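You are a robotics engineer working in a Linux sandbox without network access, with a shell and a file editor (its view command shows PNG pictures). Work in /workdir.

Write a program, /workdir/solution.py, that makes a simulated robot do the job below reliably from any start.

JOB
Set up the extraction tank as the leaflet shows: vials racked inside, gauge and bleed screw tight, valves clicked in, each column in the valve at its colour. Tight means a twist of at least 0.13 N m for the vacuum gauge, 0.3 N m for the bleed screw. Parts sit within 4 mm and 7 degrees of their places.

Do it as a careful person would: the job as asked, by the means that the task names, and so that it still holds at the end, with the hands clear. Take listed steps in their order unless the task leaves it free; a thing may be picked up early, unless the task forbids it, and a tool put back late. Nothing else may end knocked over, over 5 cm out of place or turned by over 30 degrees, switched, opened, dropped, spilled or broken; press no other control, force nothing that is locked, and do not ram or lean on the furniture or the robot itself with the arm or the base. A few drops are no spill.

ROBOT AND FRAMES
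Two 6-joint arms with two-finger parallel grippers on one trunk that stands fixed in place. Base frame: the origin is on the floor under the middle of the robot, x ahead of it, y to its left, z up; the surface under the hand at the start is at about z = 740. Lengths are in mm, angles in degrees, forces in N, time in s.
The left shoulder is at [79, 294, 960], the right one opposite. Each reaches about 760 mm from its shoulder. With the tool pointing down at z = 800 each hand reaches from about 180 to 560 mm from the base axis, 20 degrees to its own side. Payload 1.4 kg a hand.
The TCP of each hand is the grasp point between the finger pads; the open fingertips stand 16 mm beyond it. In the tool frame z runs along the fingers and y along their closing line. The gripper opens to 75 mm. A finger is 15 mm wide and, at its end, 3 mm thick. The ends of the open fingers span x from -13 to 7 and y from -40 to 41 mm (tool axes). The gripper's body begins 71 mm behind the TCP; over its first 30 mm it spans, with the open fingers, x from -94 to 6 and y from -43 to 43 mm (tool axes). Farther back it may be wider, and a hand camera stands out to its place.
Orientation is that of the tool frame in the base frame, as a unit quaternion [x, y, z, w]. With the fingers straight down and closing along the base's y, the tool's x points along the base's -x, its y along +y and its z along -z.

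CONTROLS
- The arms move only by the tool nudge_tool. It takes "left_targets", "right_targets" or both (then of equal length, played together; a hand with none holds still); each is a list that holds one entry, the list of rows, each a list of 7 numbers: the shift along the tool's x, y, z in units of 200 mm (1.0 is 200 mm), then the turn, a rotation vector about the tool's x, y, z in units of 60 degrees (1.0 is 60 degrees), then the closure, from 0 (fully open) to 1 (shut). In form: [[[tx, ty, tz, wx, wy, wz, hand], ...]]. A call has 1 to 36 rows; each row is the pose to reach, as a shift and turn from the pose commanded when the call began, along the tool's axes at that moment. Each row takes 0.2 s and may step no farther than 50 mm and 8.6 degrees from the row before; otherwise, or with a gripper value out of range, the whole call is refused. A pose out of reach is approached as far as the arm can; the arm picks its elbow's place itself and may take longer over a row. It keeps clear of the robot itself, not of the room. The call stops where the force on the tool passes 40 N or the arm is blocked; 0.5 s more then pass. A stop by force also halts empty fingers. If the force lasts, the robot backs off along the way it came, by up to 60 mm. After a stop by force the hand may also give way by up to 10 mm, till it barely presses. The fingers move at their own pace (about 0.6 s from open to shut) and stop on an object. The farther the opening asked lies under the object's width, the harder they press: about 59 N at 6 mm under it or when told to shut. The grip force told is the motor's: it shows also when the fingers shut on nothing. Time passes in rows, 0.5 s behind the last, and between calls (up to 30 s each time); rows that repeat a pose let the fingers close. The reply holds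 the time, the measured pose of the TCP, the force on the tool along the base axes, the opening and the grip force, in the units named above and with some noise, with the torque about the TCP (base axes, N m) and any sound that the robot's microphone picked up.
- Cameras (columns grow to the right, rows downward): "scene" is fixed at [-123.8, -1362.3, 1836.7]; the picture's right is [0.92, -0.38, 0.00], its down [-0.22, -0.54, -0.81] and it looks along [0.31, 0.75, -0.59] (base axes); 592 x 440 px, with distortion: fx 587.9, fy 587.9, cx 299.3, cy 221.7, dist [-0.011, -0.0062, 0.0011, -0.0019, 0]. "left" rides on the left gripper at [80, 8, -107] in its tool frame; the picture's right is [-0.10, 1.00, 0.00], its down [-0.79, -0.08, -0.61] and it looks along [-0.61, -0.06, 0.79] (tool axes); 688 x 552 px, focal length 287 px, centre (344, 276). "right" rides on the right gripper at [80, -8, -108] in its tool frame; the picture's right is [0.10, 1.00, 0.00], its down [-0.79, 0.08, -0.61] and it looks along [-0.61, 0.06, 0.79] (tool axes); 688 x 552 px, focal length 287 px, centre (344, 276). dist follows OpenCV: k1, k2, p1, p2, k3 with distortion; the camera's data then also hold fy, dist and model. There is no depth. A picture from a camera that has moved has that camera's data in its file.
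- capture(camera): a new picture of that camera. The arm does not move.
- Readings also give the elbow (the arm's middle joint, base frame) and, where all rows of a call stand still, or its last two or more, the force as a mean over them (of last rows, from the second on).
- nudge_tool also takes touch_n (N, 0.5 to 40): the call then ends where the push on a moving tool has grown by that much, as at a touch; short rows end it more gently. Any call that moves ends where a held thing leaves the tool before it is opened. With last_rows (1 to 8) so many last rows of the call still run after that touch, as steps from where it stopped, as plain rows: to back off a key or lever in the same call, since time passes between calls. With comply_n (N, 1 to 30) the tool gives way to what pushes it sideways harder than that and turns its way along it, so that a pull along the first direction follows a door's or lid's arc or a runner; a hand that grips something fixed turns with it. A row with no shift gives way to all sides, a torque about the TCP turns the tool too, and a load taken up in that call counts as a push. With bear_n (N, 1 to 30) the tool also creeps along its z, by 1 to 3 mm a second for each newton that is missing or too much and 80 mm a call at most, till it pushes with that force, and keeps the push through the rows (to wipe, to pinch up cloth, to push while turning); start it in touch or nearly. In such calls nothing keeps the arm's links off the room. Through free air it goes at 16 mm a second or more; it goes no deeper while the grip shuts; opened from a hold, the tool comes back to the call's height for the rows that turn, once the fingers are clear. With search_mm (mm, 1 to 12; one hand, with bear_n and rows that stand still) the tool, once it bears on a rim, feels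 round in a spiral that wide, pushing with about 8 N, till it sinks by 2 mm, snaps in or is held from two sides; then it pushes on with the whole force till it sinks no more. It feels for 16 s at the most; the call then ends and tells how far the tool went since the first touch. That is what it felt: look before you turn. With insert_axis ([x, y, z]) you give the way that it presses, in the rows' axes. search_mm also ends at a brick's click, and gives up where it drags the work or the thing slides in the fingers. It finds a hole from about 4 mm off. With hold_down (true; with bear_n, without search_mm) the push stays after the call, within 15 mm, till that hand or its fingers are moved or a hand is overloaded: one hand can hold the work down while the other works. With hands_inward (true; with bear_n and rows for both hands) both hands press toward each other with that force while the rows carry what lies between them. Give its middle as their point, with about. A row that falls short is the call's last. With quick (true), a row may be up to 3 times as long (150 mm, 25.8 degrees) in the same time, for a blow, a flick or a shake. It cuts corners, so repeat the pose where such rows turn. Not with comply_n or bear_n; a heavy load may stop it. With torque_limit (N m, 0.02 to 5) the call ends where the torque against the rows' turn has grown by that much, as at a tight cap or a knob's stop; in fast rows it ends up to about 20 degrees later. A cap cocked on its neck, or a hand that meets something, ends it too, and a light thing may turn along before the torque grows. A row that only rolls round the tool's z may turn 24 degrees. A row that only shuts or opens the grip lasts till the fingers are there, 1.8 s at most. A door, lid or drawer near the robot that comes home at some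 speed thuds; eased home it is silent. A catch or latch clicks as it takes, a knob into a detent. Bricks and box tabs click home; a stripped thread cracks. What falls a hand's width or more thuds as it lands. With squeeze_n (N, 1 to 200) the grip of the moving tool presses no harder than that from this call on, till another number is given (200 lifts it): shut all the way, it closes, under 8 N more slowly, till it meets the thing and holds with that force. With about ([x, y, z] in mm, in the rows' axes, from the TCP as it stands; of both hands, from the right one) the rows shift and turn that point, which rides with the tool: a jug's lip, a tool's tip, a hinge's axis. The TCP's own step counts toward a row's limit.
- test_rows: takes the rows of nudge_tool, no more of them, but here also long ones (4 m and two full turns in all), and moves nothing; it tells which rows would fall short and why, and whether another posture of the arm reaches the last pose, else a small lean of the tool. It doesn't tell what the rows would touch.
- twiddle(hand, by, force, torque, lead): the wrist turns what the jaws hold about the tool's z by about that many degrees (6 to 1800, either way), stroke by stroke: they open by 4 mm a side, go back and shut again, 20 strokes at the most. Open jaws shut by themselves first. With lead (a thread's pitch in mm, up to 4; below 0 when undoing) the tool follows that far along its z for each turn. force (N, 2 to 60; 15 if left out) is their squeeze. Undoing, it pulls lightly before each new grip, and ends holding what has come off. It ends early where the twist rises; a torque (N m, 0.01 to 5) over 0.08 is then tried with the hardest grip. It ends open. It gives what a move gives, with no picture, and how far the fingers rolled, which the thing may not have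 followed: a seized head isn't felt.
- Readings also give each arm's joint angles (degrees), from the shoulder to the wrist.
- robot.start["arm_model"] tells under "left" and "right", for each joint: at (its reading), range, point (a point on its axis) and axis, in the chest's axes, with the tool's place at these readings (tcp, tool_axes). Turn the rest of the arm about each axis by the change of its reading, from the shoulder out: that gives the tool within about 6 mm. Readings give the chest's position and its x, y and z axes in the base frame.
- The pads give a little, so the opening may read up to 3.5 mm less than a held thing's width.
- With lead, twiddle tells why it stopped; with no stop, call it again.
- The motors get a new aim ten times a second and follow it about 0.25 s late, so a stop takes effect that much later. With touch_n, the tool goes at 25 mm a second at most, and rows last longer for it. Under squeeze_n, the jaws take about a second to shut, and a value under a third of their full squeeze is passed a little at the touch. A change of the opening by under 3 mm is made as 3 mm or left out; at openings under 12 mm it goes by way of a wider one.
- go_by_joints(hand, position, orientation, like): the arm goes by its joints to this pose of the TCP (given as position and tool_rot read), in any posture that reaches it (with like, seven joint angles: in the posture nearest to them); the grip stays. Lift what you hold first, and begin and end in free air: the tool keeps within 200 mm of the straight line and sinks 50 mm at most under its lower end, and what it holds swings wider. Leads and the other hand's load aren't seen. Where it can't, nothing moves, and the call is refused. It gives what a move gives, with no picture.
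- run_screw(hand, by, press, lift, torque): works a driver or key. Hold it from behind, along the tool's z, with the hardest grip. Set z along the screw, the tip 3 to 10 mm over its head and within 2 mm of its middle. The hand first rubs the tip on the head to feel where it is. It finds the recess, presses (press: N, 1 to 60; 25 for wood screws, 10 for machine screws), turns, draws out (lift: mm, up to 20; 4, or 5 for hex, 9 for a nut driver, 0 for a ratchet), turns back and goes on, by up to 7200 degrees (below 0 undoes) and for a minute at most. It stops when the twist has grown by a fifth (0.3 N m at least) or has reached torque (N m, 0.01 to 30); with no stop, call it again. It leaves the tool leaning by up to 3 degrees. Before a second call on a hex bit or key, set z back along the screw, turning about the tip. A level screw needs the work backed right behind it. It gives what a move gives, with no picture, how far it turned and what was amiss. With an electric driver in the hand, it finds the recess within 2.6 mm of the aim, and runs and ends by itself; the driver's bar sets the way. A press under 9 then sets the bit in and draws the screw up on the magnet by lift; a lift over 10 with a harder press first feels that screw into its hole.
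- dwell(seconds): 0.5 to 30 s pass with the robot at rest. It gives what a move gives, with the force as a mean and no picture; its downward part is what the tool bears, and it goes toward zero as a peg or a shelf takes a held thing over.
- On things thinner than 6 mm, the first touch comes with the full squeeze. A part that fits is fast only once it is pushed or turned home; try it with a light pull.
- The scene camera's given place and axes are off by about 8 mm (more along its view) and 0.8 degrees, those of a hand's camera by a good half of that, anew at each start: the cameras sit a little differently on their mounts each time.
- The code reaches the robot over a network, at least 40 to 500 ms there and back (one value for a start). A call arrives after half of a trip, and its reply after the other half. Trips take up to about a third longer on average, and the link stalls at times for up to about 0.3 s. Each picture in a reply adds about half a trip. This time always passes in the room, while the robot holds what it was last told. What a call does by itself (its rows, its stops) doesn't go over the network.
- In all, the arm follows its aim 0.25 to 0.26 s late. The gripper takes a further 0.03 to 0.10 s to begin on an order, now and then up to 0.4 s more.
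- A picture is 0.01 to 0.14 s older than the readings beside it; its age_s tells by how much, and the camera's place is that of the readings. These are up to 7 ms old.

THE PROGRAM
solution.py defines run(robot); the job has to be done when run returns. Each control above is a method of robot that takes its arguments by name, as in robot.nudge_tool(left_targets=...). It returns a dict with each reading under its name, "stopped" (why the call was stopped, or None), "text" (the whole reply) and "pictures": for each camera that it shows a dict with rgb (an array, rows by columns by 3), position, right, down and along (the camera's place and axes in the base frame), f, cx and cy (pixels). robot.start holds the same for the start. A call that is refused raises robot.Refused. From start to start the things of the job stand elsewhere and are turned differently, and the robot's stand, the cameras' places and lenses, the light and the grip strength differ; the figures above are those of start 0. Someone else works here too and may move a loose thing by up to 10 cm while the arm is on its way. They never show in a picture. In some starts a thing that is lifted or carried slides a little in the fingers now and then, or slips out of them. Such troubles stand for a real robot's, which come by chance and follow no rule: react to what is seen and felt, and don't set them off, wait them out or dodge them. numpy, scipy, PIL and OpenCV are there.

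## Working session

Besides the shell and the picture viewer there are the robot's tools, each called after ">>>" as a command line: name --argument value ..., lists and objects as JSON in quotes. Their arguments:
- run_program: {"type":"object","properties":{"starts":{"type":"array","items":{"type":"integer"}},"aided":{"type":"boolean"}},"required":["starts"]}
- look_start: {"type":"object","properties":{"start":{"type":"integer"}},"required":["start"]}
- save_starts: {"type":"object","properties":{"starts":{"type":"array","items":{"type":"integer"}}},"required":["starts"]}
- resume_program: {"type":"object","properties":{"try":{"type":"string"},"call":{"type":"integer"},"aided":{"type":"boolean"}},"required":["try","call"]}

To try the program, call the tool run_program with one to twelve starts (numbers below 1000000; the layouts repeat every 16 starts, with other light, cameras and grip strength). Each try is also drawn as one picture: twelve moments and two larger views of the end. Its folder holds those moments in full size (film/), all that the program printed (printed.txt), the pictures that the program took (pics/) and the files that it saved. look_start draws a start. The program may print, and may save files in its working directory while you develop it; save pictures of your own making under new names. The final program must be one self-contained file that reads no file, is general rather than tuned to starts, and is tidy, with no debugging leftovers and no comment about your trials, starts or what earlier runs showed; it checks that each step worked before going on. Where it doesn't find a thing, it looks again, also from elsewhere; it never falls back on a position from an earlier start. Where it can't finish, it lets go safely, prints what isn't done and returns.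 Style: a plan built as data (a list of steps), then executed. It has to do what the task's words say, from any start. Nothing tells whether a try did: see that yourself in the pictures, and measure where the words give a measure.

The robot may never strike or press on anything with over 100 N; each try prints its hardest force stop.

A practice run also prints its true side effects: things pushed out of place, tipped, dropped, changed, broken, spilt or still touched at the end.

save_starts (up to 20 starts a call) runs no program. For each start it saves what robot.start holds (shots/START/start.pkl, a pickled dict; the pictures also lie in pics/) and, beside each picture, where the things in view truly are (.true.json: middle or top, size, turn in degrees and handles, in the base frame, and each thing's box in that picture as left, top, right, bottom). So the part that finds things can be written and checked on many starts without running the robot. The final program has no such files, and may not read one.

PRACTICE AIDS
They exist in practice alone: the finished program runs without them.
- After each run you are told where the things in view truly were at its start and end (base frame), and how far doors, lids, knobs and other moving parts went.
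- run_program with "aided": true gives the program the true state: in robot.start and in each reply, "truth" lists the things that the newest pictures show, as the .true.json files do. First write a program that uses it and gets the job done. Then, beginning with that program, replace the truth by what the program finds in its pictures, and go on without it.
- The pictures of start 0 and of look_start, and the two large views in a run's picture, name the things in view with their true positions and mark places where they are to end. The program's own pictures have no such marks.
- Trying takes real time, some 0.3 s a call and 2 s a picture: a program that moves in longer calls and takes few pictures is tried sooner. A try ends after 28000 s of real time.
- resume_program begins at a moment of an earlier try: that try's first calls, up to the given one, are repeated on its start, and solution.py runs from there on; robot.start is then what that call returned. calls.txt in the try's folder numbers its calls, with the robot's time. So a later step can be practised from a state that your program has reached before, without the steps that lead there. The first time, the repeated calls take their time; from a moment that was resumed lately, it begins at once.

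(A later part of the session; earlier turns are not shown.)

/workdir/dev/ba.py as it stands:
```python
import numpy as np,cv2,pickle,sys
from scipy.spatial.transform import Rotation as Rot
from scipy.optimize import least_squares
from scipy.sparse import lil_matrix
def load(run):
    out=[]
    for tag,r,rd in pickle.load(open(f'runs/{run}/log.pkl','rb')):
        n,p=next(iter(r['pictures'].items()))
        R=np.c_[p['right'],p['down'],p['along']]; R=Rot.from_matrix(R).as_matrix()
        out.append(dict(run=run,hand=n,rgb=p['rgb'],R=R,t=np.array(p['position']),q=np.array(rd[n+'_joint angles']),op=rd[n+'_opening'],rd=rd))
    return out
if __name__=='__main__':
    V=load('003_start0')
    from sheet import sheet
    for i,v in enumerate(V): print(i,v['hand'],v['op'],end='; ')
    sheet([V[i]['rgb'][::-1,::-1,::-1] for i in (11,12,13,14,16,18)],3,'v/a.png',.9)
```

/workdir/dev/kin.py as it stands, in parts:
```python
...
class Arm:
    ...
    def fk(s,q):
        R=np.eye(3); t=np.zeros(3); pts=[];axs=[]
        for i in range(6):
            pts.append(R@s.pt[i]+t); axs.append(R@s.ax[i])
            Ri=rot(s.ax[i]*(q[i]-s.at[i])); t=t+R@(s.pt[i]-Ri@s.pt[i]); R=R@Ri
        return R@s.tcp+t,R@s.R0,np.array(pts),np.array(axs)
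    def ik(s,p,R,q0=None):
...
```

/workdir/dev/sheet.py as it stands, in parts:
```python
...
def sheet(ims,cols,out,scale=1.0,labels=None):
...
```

>>> run_program --starts '[0,2,3,10]'

```text
start 0: the program ran to its end; ended at 65 s after 69 calls; force stops 1, the hardest at 42 N; side effects: none; picture: runs/004_start0/film.png
truly, at the start (base frame, mm): vacuum tank middle [592.0, -125.0, 788.0], turned -94.0 degrees; vial rack middle [350.0, -142.0, 775.0], turned -93.0 degrees; tank lid middle [470.0, -125.0, 758.0], turned -93.0 degrees; collection vial middle [338.0, -340.0, 778.0], turned -90.0 degrees; extraction column middle [411.0, 189.0, 775.0], turned -176.0 degrees; collection vial middle [386.0, -340.0, 778.0], turned -90.0 degrees; extraction column middle [299.0, 201.0, 775.0], turned 143.0 degrees; collection vial middle [434.0, -340.0, 778.0], turned -90.0 degrees; extraction column middle [609.0, 93.0, 775.0], turned -32.0 degrees; collection vial middle [482.0, -339.0, 778.0], turned -90.0 degrees; extraction column middle [407.0, 228.0, 775.0], turned 77.0 degrees; collection vial middle [530.0, -339.0, 778.0], turned -90.0 degrees; extraction column middle [392.0, 139.0, 781.0], turned -89.0 degrees; vacuum gauge middle [487.0, -488.0, 756.0], turned -168.0 degrees; bleed screw middle [508.0, -401.0, 753.0], turned 106.0 degrees; flow valve middle [279.0, -4.0, 747.0], turned 172.0 degrees
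truly, at the end (base frame, mm): vacuum tank middle [592.0, -125.0, 788.0], turned -94.0 degrees; vial rack middle [350.0, -142.0, 775.0], turned -93.0 degrees; tank lid middle [470.0, -125.0, 758.0], turned -93.0 degrees; collection vial middle [338.0, -340.0, 778.0], turned -90.0 degrees; extraction column middle [411.0, 189.0, 775.0], turned -176.0 degrees; collection vial middle [386.0, -340.0, 778.0], turned -90.0 degrees; extraction column middle [299.0, 201.0, 775.0], turned 143.0 degrees; collection vial middle [434.0, -340.0, 778.0], turned -90.0 degrees; extraction column middle [609.0, 93.0, 775.0], turned -32.0 degrees; collection vial middle [482.0, -339.0, 778.0], turned -90.0 degrees; extraction column middle [407.0, 228.0, 775.0], turned 77.0 degrees; collection vial middle [530.0, -339.0, 778.0], turned -90.0 degrees; extraction column middle [392.0, 139.0, 781.0], turned -89.0 degrees; vacuum gauge middle [487.0, -488.0, 756.0], turned -168.0 degrees; bleed screw middle [508.0, -401.0, 753.0], turned 106.0 degrees; flow valve middle [279.0, -4.0, 747.0], turned 172.0 degrees

start 2: the program ran to its end; ended at 36 s after 32 calls; force stops 0; side effects: none; picture: runs/004_start2/film.png
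truly, at the start (base frame, mm): vacuum tank middle [488.0, -18.0, 788.0], turned -88.0 degrees; vial rack middle [250.0, -12.0, 775.0], turned -89.0 degrees; tank lid middle [344.0, -30.0, 758.0], turned -87.0 degrees; collection vial middle [231.0, -211.0, 778.0], turned -89.0 degrees; extraction column middle [511.0, 214.0, 775.0], turned 90.0 degrees; collection vial middle [279.0, -210.0, 778.0], turned -89.0 degrees; extraction column middle [234.0, 300.0, 775.0], turned 59.0 degrees; collection vial middle [327.0, -209.0, 778.0], turned -89.0 degrees; extraction column middle [401.0, 298.0, 775.0], turned 152.0 degrees; collection vial middle [375.0, -208.0, 778.0], turned -89.0 degrees; extraction column middle [273.0, 325.0, 775.0], turned 76.0 degrees; collection vial middle [423.0, -207.0, 778.0], turned -89.0 degrees; extraction column middle [353.0, 310.0, 775.0], turned 51.0 degrees; vacuum gauge middle [397.0, -374.0, 756.0], turned 82.0 degrees; bleed screw middle [372.0, -267.0, 753.0], turned -30.0 degrees; flow valve middle [212.0, 197.0, 747.0], turned 12.0 degrees
truly, at the end (base frame, mm): vacuum tank middle [485.0, -17.0, 788.0], turned -90.0 degrees; vial rack middle [250.0, -12.0, 775.0], turned -89.0 degrees; tank lid middle [344.0, -30.0, 758.0], turned -87.0 degrees; collection vial middle [231.0, -211.0, 778.0], turned -89.0 degrees; extraction column middle [511.0, 214.0, 775.0], turned 90.0 degrees; collection vial middle [279.0, -210.0, 778.0], turned -89.0 degrees; extraction column middle [234.0, 300.0, 775.0], turned 59.0 degrees; collection vial middle [327.0, -209.0, 778.0], turned -89.0 degrees; extraction column middle [401.0, 298.0, 775.0], turned 152.0 degrees; collection vial middle [375.0, -208.0, 778.0], turned -89.0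 degrees; extraction column middle [273.0, 325.0, 775.0], turned 76.0 degrees; collection vial middle [423.0, -207.0, 778.0], turned -89.0 degrees; extraction column middle [353.0, 310.0, 775.0], turned 51.0 degrees; vacuum gauge middle [397.0, -374.0, 756.0], turned 82.0 degrees; bleed screw middle [372.0, -267.0, 753.0], turned -30.0 degrees; flow valve middle [212.0, 197.0, 747.0], turned 12.0 degrees

start 3: the program ran to its end; ended at 35 s after 28 calls; force stops 0; side effects: none; picture: runs/004_start3/film.png
truly, at the start (base frame, mm): vacuum tank middle [468.0, -20.0, 788.0], turned -96.0 degrees; vial rack middle [195.0, 7.0, 775.0], turned 85.0 degrees; tank lid middle [329.0, -40.0, 758.0], turned -95.0 degrees; collection vial middle [219.0, -212.0, 778.0], turned -90.0 degrees; extraction column middle [367.0, 216.0, 775.0], turned 127.0 degrees; collection vial middle [267.0, -212.0, 778.0], turned -90.0 degrees; extraction column middle [203.0, 214.0, 775.0], turned -82.0 degrees; collection vial middle [315.0, -212.0, 778.0], turned -90.0 degrees; extraction column middle [513.0, 242.0, 775.0], turned -102.0 degrees; collection vial middle [363.0, -212.0, 778.0], turned -90.0 degrees; extraction column middle [263.0, 258.0, 781.0], turned -91.0 degrees; collection vial middle [411.0, -212.0, 778.0], turned -90.0 degrees; extraction column middle [308.0, 322.0, 775.0], turned 23.0 degrees; vacuum gauge middle [330.0, -280.0, 756.0], turned 176.0 degrees; bleed screw middle [499.0, -201.0, 753.0], turned -47.0 degrees; flow valve middle [219.0, 170.0, 762.0], turned -90.0 degrees
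truly, at the end (base frame, mm): vacuum tank middle [468.0, -20.0, 788.0], turned -96.0 degrees; vial rack middle [195.0, 7.0, 775.0], turned 85.0 degrees; tank lid middle [329.0, -40.0, 758.0], turned -95.0 degrees; collection vial middle [219.0, -212.0, 778.0], turned -90.0 degrees; extraction column middle [367.0, 216.0, 775.0], turned 127.0 degrees; collection vial middle [267.0, -212.0, 778.0], turned -90.0 degrees; extraction column middle [203.0, 214.0, 775.0], turned -82.0 degrees; collection vial middle [315.0, -212.0, 778.0], turned -90.0 degrees; extraction column middle [513.0, 242.0, 775.0], turned -102.0 degrees; collection vial middle [363.0, -212.0, 778.0], turned -90.0 degrees; extraction column middle [263.0, 258.0, 781.0], turned -91.0 degrees; collection vial middle [411.0, -212.0, 778.0], turned -90.0 degrees; extraction column middle [308.0, 322.0, 775.0], turned 23.0 degrees; vacuum gauge middle [330.0, -280.0, 756.0], turned 176.0 degrees; bleed screw middle [499.0, -201.0, 753.0], turned -47.0 degrees; flow valve middle [219.0, 170.0, 762.0], turned -90.0 degrees

start 10: the program ran to its end; ended at 22 s after 20 calls; force stops 0; side effects: none; picture: runs/004_start10/film.png
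truly, at the start (base frame, mm): vacuum tank middle [608.0, -79.0, 788.0], turned -91.0 degrees; vial rack middle [313.0, -115.0, 775.0], turned -89.0 degrees; tank lid middle [482.0, -98.0, 758.0], turned -93.0 degrees; collection vial middle [449.0, -367.0, 778.0], turned -80.0 degrees; extraction column middle [519.0, 229.0, 781.0], turned -84.0 degrees; collection vial middle [496.0, -358.0, 778.0], turned -80.0 degrees; extraction column middle [371.0, 273.0, 748.0], turned -168.0 degrees; collection vial middle [543.0, -349.0, 778.0], turned -80.0 degrees; extraction column middle [634.0, 204.0, 775.0], turned 139.0 degrees; collection vial middle [591.0, -341.0, 778.0], turned -80.0 degrees; extraction column middle [320.0, 75.0, 775.0], turned 64.0 degrees; collection vial middle [638.0, -332.0, 778.0], turned -80.0 degrees; extraction column middle [467.0, 285.0, 748.0], turned 4.0 degrees; vacuum gauge middle [321.0, -337.0, 756.0], turned -78.0 degrees; bleed screw middle [507.0, -446.0, 753.0], turned 167.0 degrees; flow valve middle [306.0, 218.0, 747.0], turned 152.0 degrees
truly, at the end (base frame, mm): vacuum tank middle [579.0, -89.0, 788.0], turned -101.0 degrees; vial rack middle [313.0, -115.0, 775.0], turned -89.0 degrees; tank lid middle [477.0, -97.0, 758.0], turned -96.0 degrees; collection vial middle [449.0, -367.0, 778.0], turned -80.0 degrees; extraction column middle [519.0, 229.0, 781.0], turned -84.0 degrees; collection vial middle [496.0, -358.0, 778.0], turned -80.0 degrees; extraction column middle [371.0, 273.0, 748.0], turned -168.0 degrees; collection vial middle [543.0, -349.0, 778.0], turned -80.0 degrees; extraction column middle [634.0, 204.0, 775.0], turned 139.0 degrees; collection vial middle [591.0, -341.0, 778.0],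 turned -80.0 degrees; extraction column middle [320.0, 75.0, 775.0], turned 64.0 degrees; collection vial middle [638.0, -332.0, 778.0], turned -80.0 degrees; extraction column middle [467.0, 285.0, 748.0], turned 4.0 degrees; vacuum gauge middle [321.0, -337.0, 756.0], turned -78.0 degrees; bleed screw middle [507.0, -446.0, 753.0], turned 167.0 degrees; flow valve middle [306.0, 218.0, 747.0], turned 152.0 degrees
```

```bash
cd /workdir; cut -c1-170 runs/004_start0/log.txt | sed 's/right //; s/op 0.0 [0-9.]* stop None//'; cut -c1-220 runs/004_start2/log.txt runs/004_start10/log.txt| sed 's/right //; s/stop None//'
```

```text
/workdir/runs/004_start0 0
 [ 330. -450.  950.] err [-4.1  1.9  0.8] [-0.5 -0.2 -0.1] F [-1.7, 0.9, -0.7] [0.0, -0.01, -0.02]  t 2.6 6.2 
 [ 330. -450.  850.] err [ 5.  -2.1  5.4] [-0.9 -1.1  0. ] F [0.3, -0.1, 0.3] [-0.02, 0.06, 0.02]  t 4.2 3.91 
step [ 332. -450.  850.] err [ 2.6 -1.7  4.5] [-0.8 -1.   0. ] F [0.1, -0.3, 0.1] [-0.05, 0.05, 0.03]  t 4.9 1.87 
step [ 334. -450.  850.] err [ 0.6 -1.1  3.4] [-0.7 -0.8  0.1] F [-1.1, 0.6, 0.1] [-0.04, 0.03, -0.01]  t 5.7 2.06 
step [ 336. -450.  850.] err [-1.3 -0.8  1.6] [-0.6 -0.5  0.1] F [-1.5, 0.1, 0.4] [-0.01, -0.01, 0.03]  t 6.5 2.9 
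step [ 338. -450.  850.] err [-1.  -1.7  1.8] [-0.7 -0.7  0.1] F [-1.3, 0.9, 0.8] [-0.03, -0.03, 0.01]  t 7.3 2.06 
step [ 340. -450.  850.] err [-1.  -2.7  1.1] [-0.7 -0.7  0.2] F [-2.3, 0.9, 0.2] [-0.02, 0.0, 0.07]  t 8.1 1.92 
step [ 342. -450.  850.] err [ 0.5 -2.8  2.3] [-0.8 -1.   0.3] F [-3.5, 0.1, 0.7] [-0.03, -0.02, -0.01]  t 8.8 1.85 
step [ 340. -450.  850.] err [ 2.8 -3.1  2.3] [-0.9 -1.1  0.3] F [-0.4, 0.6, 0.7] [-0.02, 0.02, 0.04]  t 9.6 1.93 
step [ 338. -450.  850.] err [ 4.7 -3.1  2.4] [-0.9 -1.1  0.3] F [-1.9, 0.6, -0.1] [-0.08, -0.05, -0.01]  t 10.3 1.9 
step [ 336. -450.  850.] err [ 5.7 -3.7  2.1] [-0.8 -1.1  0.2] F [1.3, -0.6, -0.3] [-0.03, 0.0, 0.0]  t 11.1 1.57 
step [ 334. -450.  850.] err [ 3.6 -2.8 -0.2] [-0.6 -0.5  0.1] F [1.9, -1.1, 1.3] [-0.01, 0.02, 0.03]  t 11.9 2.36 
step [ 332. -450.  850.] err [ 2.4 -1.  -2. ] [-0.2  0.   0.1] F [2.1, -1.0, 1.5] [-0.01, 0.03, 0.0]  t 12.6 2.13 
step [ 330. -450.  850.] err [ 1.6 -0.1 -2.7] [-0.2  0.3  0. ] F [1.7, -0.9, -0.1] [-0.03, 0.07, -0.01]  t 13.4 1.9 
step [ 328. -450.  850.] err [ 1.8  0.1 -1.7] [-0.2  0.3  0. ] F [1.8, -1.5, 0.7] [-0.05, 0.05, -0.03]  t 14.2 1.96 
step [ 326. -450.  850.] err [ 1.8  0.3 -2.5] [-0.2  0.3  0. ] F [1.7, -0.3, -1.0] [-0.02, 0.04, -0.06]  t 14.9 2.02 
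step [ 324. -450.  850.] err [ 1.6  0.1 -2.2] [-0.2  0.3 -0.1] F [3.7, -1.3, 0.3] [0.01, 0.03, -0.04]  t 15.7 2.17 
step [ 322. -450.  850.] err [ 1.4 -0.1 -2.6] [-0.2  0.3 -0.1] F [1.1, -1.5, 0.3] [-0.02, 0.02, 0.0]  t 16.4 2.14 
step [ 322. -448.  850.] err [ 1.  -1.4 -1.9] [-0.2  0.2  0. ] F [2.2, -1.4, 0.4] [-0.01, 0.01, -0.02]  t 17.2 2.53 
step [ 322. -446.  850.] err [ 0.7 -2.5 -2.1] [-0.2  0.3  0.1] F [1.7, -1.6, 0.0] [-0.05, 0.08, 0.0]  t 17.9 2.27 
step [ 322. -444.  850.] err [ 0.8 -3.4 -1.4] [-0.3  0.2  0.2] F [0.9, -0.7, -0.6] [-0.01, 0.07, 0.02]  t 18.7 1.72 
step [ 322. -442.  850.] err [ 0.3 -3.2 -1.8] [-0.2  0.3  0.3] F [1.8, -1.7, -0.1] [-0.01, 0.02, 0.0]  t 19.5 2.42 
step [ 322. -440.  850.] err [ 0.3 -2.9 -1.9] [-0.2  0.3  0.3] F [2.0, -1.0, 0.4] [-0.02, 0.03, 0.03]  t 20.2 1.8 
step [ 322. -438.  850.] err [ 0.1 -3.3 -2.3] [-0.2  0.3  0.3] F [2.0, -1.4, -0.8] [0.02, 0.06, 0.03]  t 21.0 1.86 
step [ 322. -440.  850.] err [-0.3 -1.6 -2.3] [-0.1  0.5  0.3] F [0.1, 1.0, -0.4] [-0.05, -0.01, 0.05]  t 21.8 1.96 
step [ 322. -442.  850.] err [-0.4 -0.6 -2.2] [-0.2  0.2  0.2] F [0.5, 0.2, 0.4] [-0.02, 0.02, 0.0]  t 22.5 2.66 
step [ 322. -444.  850.] err [-0.6  0.8 -2.3] [-0.2  0.2  0.1] F [0.9, 1.3, 0.2] [-0.01, 0.03, -0.03]  t 23.3 2.1 
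step [ 322. -446.  850.] err [-1.2  1.6 -2.4] [-0.2  0.3  0. ] F [-0.4, 0.5, -0.2] [-0.02, 0.04, 0.0]  t 24.1 1.65 
step [ 322. -448.  850.] err [-1.7  2.1 -2.1] [-0.2  0.3  0. ] F [0.0, 0.3, -0.2] [-0.05, 0.0, -0.02]  t 24.8 1.91 
step [ 322. -450.  850.] err [-2.4  2.  -2.2] [-0.2  0.2 -0.1] F [-0.5, 0.2, 0.1] [-0.02, 0.05, -0.02]  t 25.6 1.84 
step [ 322. -452.  850.] err [-0.9  2.1 -1. ] [-0.3 -0.1 -0.1] F [-0.5, 1.3, 0.5] [-0.01, 0.03, -0.01]  t 26.3 1.83 
step [ 322. -454.  850.] err [-0.8  2.  -0.5] [-0.3 -0.2 -0.1] F [-0.7, 0.8, -0.5] [-0.06, 0.04, 0.01]  t 27.1 2.1 
step [ 322. -456.  850.] err [-0.1  1.4  0.2] [-0.5 -0.5 -0.1] F [-2.1, 1.7, 0.3] [0.01, 0.04, -0.01]  t 27.9 2.37 
step [ 322. -458.  850.] err [0.7 1.2 0.7] [-0.6 -0.6  0. ] F [-2.2, 1.9, -0.3] [0.0, 0.03, 0.0]  t 28.6 1.65 
step [ 322. -458.  852.] err [ 1.5  0.5 -0.2] [-0.7 -0.8 -0.1] F [-0.9, 1.1, -0.5] [-0.02, -0.02, -0.04]  t 29.4 1.52 
step [ 322. -458.  854.] err [ 1.2  0.7 -1.9] [-0.7 -0.7 -0.1] F [-1.6, 2.5, -0.1] [-0.04, -0.01, -0.04]  t 30.1 1.48 
step [ 322. -458.  856.] err [ 2.   0.1 -1.8] [-0.7 -0.7 -0.1] F [1.4, -0.4, -0.4] [-0.08, -0.01, 0.0]  t 30.9 1.46 
step [ 322. -458.  858.] err [ 1.1  0.7 -3.5] [-0.5 -0.5 -0.1] F [-1.4, 0.3, -0.5] [-0.04, -0.01, -0.01]  t 31.7 1.49 
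step [ 322. -458.  860.] err [ 0.   1.2 -4.7] [-0.3 -0.2 -0.1] F [-0.8, 1.0, -0.6] [-0.03, 0.01, -0.01]  t 32.4 1.5 
step [ 322. -458.  862.] err [ 1.2  0.8 -4.4] [-0.3 -0.2 -0.1] F [1.7, -0.7, -1.2] [-0.06, -0.01, -0.05]  t 33.2 2.2 
step [ 322. -458.  860.] err [ 1.4  0.7 -2.7] [-0.3 -0.2 -0.1] F [0.8, -0.4, -0.9] [-0.02, 0.0, -0.03]  t 34.0 1.47 
step [ 322. -458.  858.] err [ 1.7  0.5 -0.9] [-0.5 -0.2 -0.1] F [-0.7, 0.2, 0.9] [-0.06, 0.01, 0.01]  t 34.7 1.79 
step [ 322. -458.  856.] err [1.6 0.3 0.7] [-0.5 -0.2 -0.1] F [0.8, 1.5, 0.9] [-0.02, -0.01, 0.0]  t 35.5 1.74 
step [ 322. -458.  854.] err [ 2.5 -0.2  2.6] [-0.6 -0.6 -0.1] F [0.5, -0.3, 1.0] [-0.02, 0.04, -0.02]  t 36.3 1.73 
step [ 322. -458.  852.] err [ 3.3 -0.7  4.2] [-0.7 -0.8 -0.1] F [0.9, 0.6, 0.6] [0.01, 0.03, -0.01]  t 37.0 0.94 
step [ 322. -458.  850.] err [ 4.  -0.9  4.9] [-0.8 -1.  -0.1] F [0.8, 0.0, 1.4] [-0.03, 0.05, 0.0]  t 37.8 0.96 
step [ 322. -458.  848.] err [ 4.3 -1.3  5.6] [-0.9 -1.1  0. ] F [2.0, -0.6, 1.3] [-0.02, 0.05, 0.0]  t 38.6 1.52 
step [ 322. -458.  846.] err [ 4.  -1.4  5.7] [-0.9 -1.1  0. ] F [0.7, 0.5, 0.4] [0.0, 0.04, -0.06]  t 39.3 1.0 
step [ 322. -458.  844.] err [ 3.8 -1.4  5.4] [-0.8 -1.1  0. ] F [0.5, 0.5, 0.7] [-0.01, 0.05, -0.01]  t 40.1 1.0 
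step [ 322. -458.  842.] err [ 3.9 -1.7  5.4] [-0.8 -1.1 -0.1] F [0.9, -0.2, 0.5] [0.01, 0.05, -0.01]  t 40.9 0.97 
wait [ 322. -458.  842.] err [ 3.8 -1.6  5.3] [-0.8 -1.1 -0.1] F [0.0, -0.4, 1.1] [0.01, 0.03, 0.0]  t 42.6 2.06 
wait [ 322. -458.  842.] err [ 3.6 -1.6  5.1] [-0.8 -1.1 -0.1] F [0.0, -0.5, 1.3] [-0.03, 0.03, -0.03]  t 44.4 2.07 
wait [ 322. -458.  842.] err [ 3.5 -1.6  5. ] [-0.8 -1.  -0.1] F [-0.6, 0.9, 0.6] [-0.03, 0.03, -0.05]  t 46.1 2.55 
 [ 330. -450.  775.] err [ 4.7 -6.   6. ] [-0.9 -1.3  0.3] F [-0.8, 0.0, 1.2] [-0.03, 0.03, 0.05]  t 47.1 1.18 
press [ 330. -450.  760.] err [ 4.9 -4.9  5.2] [-0.8 -1.1  0.3] F [-0.4, -0.7, -0.1] [-0.02, 0.09, 0.05]  t 48.3 1.42 
press [ 330. -450.  750.] err [ 5.5 -5.1  5.3] [-0.8 -1.3  0.3] F [0.3, -0.7, 0.8] [-0.02, 0.04, 0.01]  t 49.2 1.17 
press [ 330. -450.  740.] err [ 5.4 -5.1 14.6] [-0.8 -1.3  0.3] F [-2.4, 0.9, 9.6] [0.01, -0.05, -0.01]  t 50.2 1.24 
press [ 330. -450.  730.] err [ 5.2 -5.  23.7] [-0.8 -1.1  0.3] F [-4.0, 1.9, 16.8] [0.06, -0.15, 0.04]  t 51.2 1.8 
press [ 330. -450.  715.] err [ 5.3 -5.3 37.8] [-0.7 -0.5  0.3] F [-3.7, 2.4, 26.2] [0.05, -0.19, -0.01]  t 52.3 1.64 
press [ 330. -450.  700.] err [ 3.8 -4.4 49. ] [-0.6  0.8  0.2] F [-3.7, 3.8, 33.8] [0.09, -0.23, 0.04]  t 53.5 1.71 
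press [ 330. -450.  685.] err [-2.6 -4.2 72.1] [-0.6  3.2  0.1] F [-0.3, 0.4, 0.8] [0.0, 0.07, 0.0] op 0.0 0.1 stop stopped in row 3 (right hand): the force on the 
press [ 330. -450.  670.] err [ 4.3 -7.2 84. ] [-1.4  1.6  0.1] F [-0.8, 1.0, 11.9] [0.05, -0.05, 0.03]  t 55.8 1.52 ['stops so far: 1, the hard
press [ 340. -450.  700.] err [ 0.5 -7.4 61.3] [-1.3  1.6  0.3] F [-0.9, 0.1, 0.0] [-0.01, -0.01, -0.01]  t 57.8 3.03 ['stops so far: 1, the har
press [ 350. -450.  700.] err [ 2.8 -8.3 64.5] [-1.6  1.   0.3] F [-3.1, 0.8, -0.2] [-0.02, -0.03, 0.02]  t 58.7 1.22 ['stops so far: 1, the har
press [ 330. -450.  700.] err [ 1.2 -3.6 59.9] [-0.8  2.7  0. ] F [2.1, -0.4, -0.8] [-0.01, 0.08, -0.04]  t 60.1 1.78 ['stops so far: 1, the har
press [ 330. -440.  700.] err [-0.4 -6.5 59.7] [-0.8  2.7  0.2] F [1.9, -0.7, -1.1] [-0.02, 0.04, 0.03]  t 61.0 1.31 ['stops so far: 1, the hard
press [ 330. -430.  700.] err [ 0.  -7.5 59.5] [-0.9  2.7  0.3] F [1.5, -1.4, -1.2] [-0.01, 0.01, 0.04]  t 62.0 1.75 ['stops so far: 1, the hard
press [ 330. -450.  700.] err [ 1.2 -3.2 62. ] [-1.1  1.9 -0.1] F [-0.4, 0.3, -0.1] [-0.01, -0.03, -0.05]  t 63.4 1.66 ['stops so far: 1, the ha
 [ 330. -450.  800.] err [ 3.3 -2.9 56.8] [-0.9  2.5  0. ] F [-0.8, 0.7, -0.8] [-0.05, 0.0, -0.03]  t 64.5 1.43 ['stops so far: 1, the hardest a
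/workdir/runs/004_start2 2
 [ 420. -150.  950.] err [-3.   1.6 -7.3] [ 0.8  1.2 -0.1] F [-0.1, 1.1, -0.1] [-0.03, 0.01, -0.03] op 44.8 0.0  t 2.1 5.32 
 [ 492. -145.  880.] err [-4.4  1.9 -0.6] [ 0.7  0.2 -0.2] F [-2.7, -1.6, -0.2] [-0.02, 0.04, -0.03] op 44.8 0.1  t 3.5 3.2 
 [ 492. -145.  822.] err [2.5 4.1 6.3] [ 1.  -0.7 -0.3] F [-1.5, 0.6, -0.1] [-0.08, 0.04, -0.02] op 44.8 0.0  t 5.5 4.54 
 [ 492. -145.  822.] err [2.1 4.4 5.3] [ 1.3 -0.6  0.1] F [-1.0, -1.8, 3.0] [0.59, -0.43, 0.21] op 7.2 56.0  t 7.9 7.98 
drag [ 487. -145.  822.] err [7.  4.5 6. ] [ 1.6 -0.9  0.4] F [3.2, 0.0, 3.0] [0.37, 0.16, 0.17] op 6.8 56.0  t 9.4 4.98 
drag [ 482. -145.  822.] err [11.1  5.7  5.9] [ 2.  -1.8  0.7] F [4.6, -0.7, 3.4] [0.37, 0.6, 0.31] op 6.8 56.0  t 10.4 4.65 
drag [ 477. -145.  822.] err [15.8  5.8  6. ] [ 2.3 -2.7  0.9] F [5.7, 0.3, 2.8] [0.09, 0.67, 0.25] op 6.8 55.8  t 11.4 4.63 
drag [ 472. -145.  822.] err [20.1  6.   6.4] [ 2.3 -3.4  0.8] F [8.2, 0.9, 3.4] [-0.12, 0.83, 0.19] op 6.8 56.5  t 12.5 5.7 
drag [ 467. -145.  822.] err [23.7  6.2  7.2] [ 2.4 -4.4  0.9] F [8.3, 1.2, 2.1] [-0.17, 0.73, 0.15] op 6.8 55.9  t 13.5 5.41 
drag [ 462. -145.  822.] err [27.4  6.4  7.7] [ 2.5 -5.1  0.9] F [7.7, 0.2, 2.6] [-0.11, 0.73, 0.2] op 6.8 56.3  t 14.5 5.04 
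drag [ 467. -145.  822.] err [22.4  5.9  7. ] [ 2.4 -5.   0.9] F [2.1, -0.7, 0.1] [-0.06, 0.56, 0.22] op 6.8 55.6  t 16.0 5.92 
drag [ 472. -145.  822.] err [18.   6.   6.2] [ 2.2 -4.4  0.8] F [1.5, -2.1, -0.5] [0.27, 0.54, 0.24] op 6.8 56.4  t 17.0 4.89 
drag [ 477. -145.  822.] err [14.2  5.7  5.9] [ 2.2 -3.5  0.7] F [1.9, -2.4, 0.3] [0.25, 0.57, 0.26] op 6.8 56.3  t 18.0 4.82 
drag [ 482. -145.  822.] err [10.4  5.3  5.2] [ 2.1 -3.1  0.7] F [-4.1, -3.2, -0.6] [0.44, -0.77, 0.17] op 6.8 56.0  t 19.0 3.94 
drag [ 487. -145.  822.] err [6.3 5.1 5.1] [ 1.9 -2.3  0.7] F [-5.0, -3.5, -0.6] [0.65, -0.84, 0.11] op 6.8 56.0  t 20.0 3.91 
drag [ 492. -145.  822.] err [2.4 4.8 5.4] [ 1.8 -1.6  0.4] F [-6.6, -3.4, -0.5] [0.66, -0.79, 0.15] op 6.8 56.1  t 21.0 3.7 
drag [ 497. -145.  822.] err [-0.8  4.2  6.2] [ 1.7 -0.6  0.4] F [-7.0, -3.5, 1.2] [0.7, -0.74, 0.15] op 6.8 56.3  t 22.1 4.21 
drag [ 502. -145.  822.] err [-4.8  4.   6.4] [ 1.6 -0.   0.4] F [-8.1, -3.7, 0.9] [0.71, -0.71, 0.15] op 6.8 56.3  t 23.1 3.09 
 [ 492. -145.  822.] err [3.7 5.4 6.4] [ 1.9 -0.6  0.6] F [-1.2, -0.6, 3.2] [0.54, -0.78, 0.23] op 6.8 56.0  t 24.1 2.29 
lift [ 492. -145.  830.] err [ 3.5  5.3 -1.2] [ 1.9 -0.6  0.6] F [-2.0, -2.5, -0.3] [0.53, -0.81, 0.18] op 6.8 56.8  t 25.3 2.59 
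lift [ 492. -145.  838.] err [ 3.3  5.4 -8.7] [ 1.9 -0.6  0.6] F [-3.0, -1.5, -2.6] [0.5, -0.78, 0.21] op 6.8 56.0  t 26.5 2.86 
lift [ 492. -145.  846.] err [  3.1   5.2 -16.2] [ 1.9 -0.5  0.6] F [-1.9, -1.8, -7.2] [0.51, -0.73, 0.22] op 6.8 56.2  t 27.7 2.73 
lift [ 492. -145.  854.] err [  0.7   4.9 -23.6] [2.  0.2 0.1] F [-1.9, -0.3, -9.8] [0.35, -0.71, 0.03] op 6.8 55.6  t 28.8 3.36 
lift [ 492. -145.  862.] err [ -1.5   4.8 -29.2] [ 1.8  0.8 -0.4] F [-1.9, 0.6, -12.8] [-0.02, -0.64, -0.12] op 6.8 55.8  t 30.1 2.91 
 [ 492. -145.  822.] err [-0.8  5.3  6.3] [ 1.9  0.5 -0.4] F [-1.6, 0.6, 4.3] [0.41, -0.77, -0.1] op 6.8 56.2  t 32.9 5.68 
 [ 492. -145.  822.] err [-1.  5.  4.] [ 1.8  0.3 -0.3] F [0.4, -0.1, 0.1] [0.02, 0.02, -0.01] op 44.8 0.0  t 34.4 3.02 
 [ 480. -150.  900.] err [  0.    3.1 -11.3] [ 1.5  0.7 -0.1] F [1.9, 1.2, -0.3] [0.02, -0.01, -0.06] op 44.8 0.1  t 35.9 1.81 
/workdir/runs/004_start10 10
 [ 520. -206.  950.] err [0.1 3.6 6.9] [ 1.2 -0.7  0.1] F [0.9, 2.0, 2.5] [0.03, 0.08, 0.02] op 45.1 0.1  t 2.2 5.46 
 [ 606. -206.  880.] err [-3.3  2.3  4.9] [ 0.4 -0.3 -0.2] F [-3.8, 0.1, -1.0] [0.01, -0.01, -0.03] op 45.1 0.1  t 3.6 3.37 
 [ 606. -206.  822.] err [ 3.1  3.7 11.1] [ 0.5 -1.2 -0.2] F [1.5, 0.8, 0.6] [-0.02, 0.02, 0.01] op 45.1 0.0  t 5.5 4.58 
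 [ 606. -206.  822.] err [ 2.5  0.6 10.4] [-0.3 -1.   0.9] F [-1.8, -1.1, 4.6] [0.16, -0.23, 0.41] op 7.0 52.0  t 7.7 8.91 
drag [ 596. -206.  822.] err [12.2  0.6 10.7] [-0.2 -2.7  1.4] F [4.7, -0.3, 3.2] [-0.1, 0.47, 0.24] op 7.0 51.7  t 9.1 5.79 
drag [ 586. -206.  822.] err [21.4  0.6 11.2] [-0.2 -4.7  1.3] F [7.8, 0.1, 1.2] [-0.29, 0.64, 0.18] op 7.0 52.4  t 10.2 6.3 
drag [ 576. -206.  822.] err [28.2  0.8 12.2] [-0.1 -6.3  1.3] F [8.5, 0.6, 0.5] [-0.47, 0.5, 0.14] op 7.0 51.8  t 11.3 6.01 
drag [ 566. -206.  822.] err [32.   0.4 12.6] [-0.1 -7.1  0.3] F [9.4, 2.2, -0.3] [-0.6, 0.4, -0.07] op 7.0 52.0  t 12.4 7.22 
drag [ 556. -206.  822.] err [33.  -0.9 12.6] [ 0.1 -7.5 -1.1] F [10.1, 2.7, 0.3] [-0.54, 0.26, -0.36] op 7.0 52.6  t 13.5 6.35 
drag [ 546. -206.  822.] err [35.5 -1.2 13. ] [ 0.3 -8.2 -2. ] F [10.9, 1.5, -2.6] [-0.52, 0.28, -0.38] op 7.0 51.4  t 14.7 6.14 
drag [ 536. -206.  822.] err [37.9 -1.9 13.2] [ 0.5 -8.6 -2.7] F [11.1, 2.5, -1.6] [-0.4, 0.28, -0.47] op 7.3 52.2  t 15.8 5.32 
drag [ 526. -206.  822.] err [39.7 -3.  13.2] [ 0.9 -8.6 -3.6] F [12.0, 2.0, -2.5] [-0.55, 0.19, -0.85] op 7.6 52.2  t 16.9 4.45 
drag [ 516. -206.  822.] err [37.9 -4.7 12.9] [ 1.1 -8.6 -5. ] F [11.7, 3.2, -4.5] [-0.43, 0.1, -0.85] op 7.6 52.1  t 18.0 5.11 
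 [ 553.9 -210.7  834.9] err [ 5.  -4.2 -3. ] [ 0.5 -2.4 -5.3] F [-3.0, 1.9, -4.4] [-0.3, -0.54, -0.9] op 7.6 51.9  t 19.4 4.63 
 [ 553.9 -210.7  834.9] err [ 3.2  1.1 -1.7] [ 0.4 -1.4 -0.8] F [-1.3, -0.7, -0.5] [-0.04, -0.03, -0.05] op 44.5 0.0  t 20.8 3.52 
 [ 553.9 -210.7  914.9] err [  0.3   1.  -10.2] [ 0.1  0.1 -0.6] F [-0.8, 0.3, -1.9] [0.03, -0.06, -0.01] op 44.5 0.0  t 22.1 2.67 
```

```bash
cd /workdir; cat > dev/stiff.py <<'EOF'
import sys; sys.path.insert(0,'dev')
from kin import *
np.set_printoptions(precision=2,suppress=True,linewidth=170)
for s in (0,2,10):
    d=pickle.load(open(f'shots/{s}/start.pkl','rb')); A=Arm(d['arm_model']['right'])
    D=[];T=[];tags=[]
    for e in pickle.load(open(f'runs/004_start{s}/rec.pkl','rb')):
        r=e['r']
        if r['stopped']: break
        q=np.radians(np.array(r['right_joint angles'])[J]); q,_=A.ik(np.array(r['right_position']),Rot.from_quat(r['right_tool_rot']).as_matrix(),q)
        qc,_=A.ik(e['cp'],e['cR'],q); p,R,pts,axs=A.fk(q)
        tau=np.cross(axs,p-pts)@np.array(r['right_contact_force'])/1000+axs@np.array(r['right_ft_torque'])
        D.append(qc-q);T.append(-tau);tags.append(e['tag'])
    D=np.array(D);T=np.array(T)
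    for j in range(6):
        c=np.polyfit(D[:,j],T[:,j],1); print(s,j,'K',c.round(2),'res',np.std(T[:,j]-np.polyval(c,D[:,j])).round(3),'range deg',np.degrees([D[:,j].min(),D[:,j].max()]))
    if s==0: print(np.degrees(D[[2,7,9,17,23,33,39,49,56,57,58,59]]),T[[2,7,9,17,23,33,39,49,56,57,58,59]])
EOF
python3 dev/stiff.py; python3 -c "
import sys; sys.path.insert(0,'dev')
from ba import *; from sheet import sheet
V=load('004_start3')
sheet([V[i]['rgb'][::-1,::-1,::-1][200:552,100:588] for i in (0,1,2,3,4,6,8,10,11)],3,'v/a.png',1.2)
"
```

```text
0 0 K [19.86 -0.  ] res 0.165 range deg [-0.37  0.38]
0 1 K [55.78 -0.1 ] res 0.776 range deg [-0.75  7.24]
0 2 K [47.13  0.22] res 0.394 range deg [-1.56  2.3 ]
0 3 K [12.73 -0.11] res 0.427 range deg [-10.01   1.49]
0 4 K [16.12  0.05] res 0.115 range deg [-0.86 -0.17]
0 5 K [ 3.27 -0.01] res 0.05 range deg [-0.48  0.73]
[[ -0.07   0.94  -0.05   0.38  -0.28  -0.06]
 [  0.2    1.03  -0.77   1.01  -0.28   0.55]
 [ -0.07   0.41   0.21   0.81  -0.34   0.28]
 [ -0.25  -0.72   0.3    0.21  -0.35  -0.36]
 [  0.29  -0.7    0.33   0.15  -0.35   0.63]
 [ -0.35   0.72  -0.75   0.8   -0.26  -0.35]
 [ -0.29  -0.24  -0.72   1.32  -0.2   -0.41]
 [ -0.12   0.93   0.24   0.21  -0.19  -0.24]
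 [  0.25   2.39   0.59  -1.5   -0.17   0.59]
 [  0.22   3.89   0.75  -3.26  -0.22   0.57]
 [  0.17   5.8    1.63  -6.72  -0.42   0.51]
 [ -0.05   7.24   2.3  -10.01  -0.86   0.17]] [[ 0.04  0.03  0.07  0.03 -0.11  0.04]
 [ 0.52 -0.11 -0.96 -0.77 -0.26 -0.01]
 [ 0.13 -0.16 -0.63 -0.39 -0.09 -0.04]
 [ 0.23  0.26  0.63  0.37 -0.18  0.07]
 [ 0.05 -0.01  0.65  0.55 -0.06  0.09]
 [-0.15 -0.42 -1.09 -0.7   0.11 -0.08]
 [-0.03 -0.12  0.45  0.52  0.   -0.02]
 [-0.08  0.2   0.36  0.15  0.01 -0.  ]
 [ 0.13  2.35  0.34 -0.89 -0.2  -0.05]
 [ 0.06  4.15  0.64 -1.53 -0.22 -0.04]
 [-0.08  6.98  1.98 -1.86 -0.32 -0.11]
 [-0.51  9.04  2.59 -2.43 -0.24 -0.11]]
2 0 K [55.06  0.09] res 0.369 range deg [-0.15  0.8 ]
2 1 K [55.16  0.02] res 1.44 range deg [-2.28  1.7 ]
2 2 K [70.67  0.43] res 0.54 range deg [-3.12  1.58]
2 3 K [0.73 0.09] res 0.666 range deg [-1.18  5.24]
2 4 K [ 6.4  -0.06] res 0.139 range deg [0.48 1.89]
2 5 K [7.72 0.05] res 0.062 range deg [-0.91  1.42]
10 0 K [58.7  -0.07] res 0.324 range deg [-0.28  0.66]
10 1 K [14.86  0.36] res 1.062 range deg [-1.82  1.25]
10 2 K [77.16  0.59] res 0.287 range deg [-1.64  1.98]
10 3 K [12.8  -0.13] res 0.539 range deg [-0.19  8.34]
10 4 K [11.01 -0.02] res 0.165 range deg [-3.35  0.81]
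10 5 K [9.32 0.03] res 0.066 range deg [-4.38  2.11]
```

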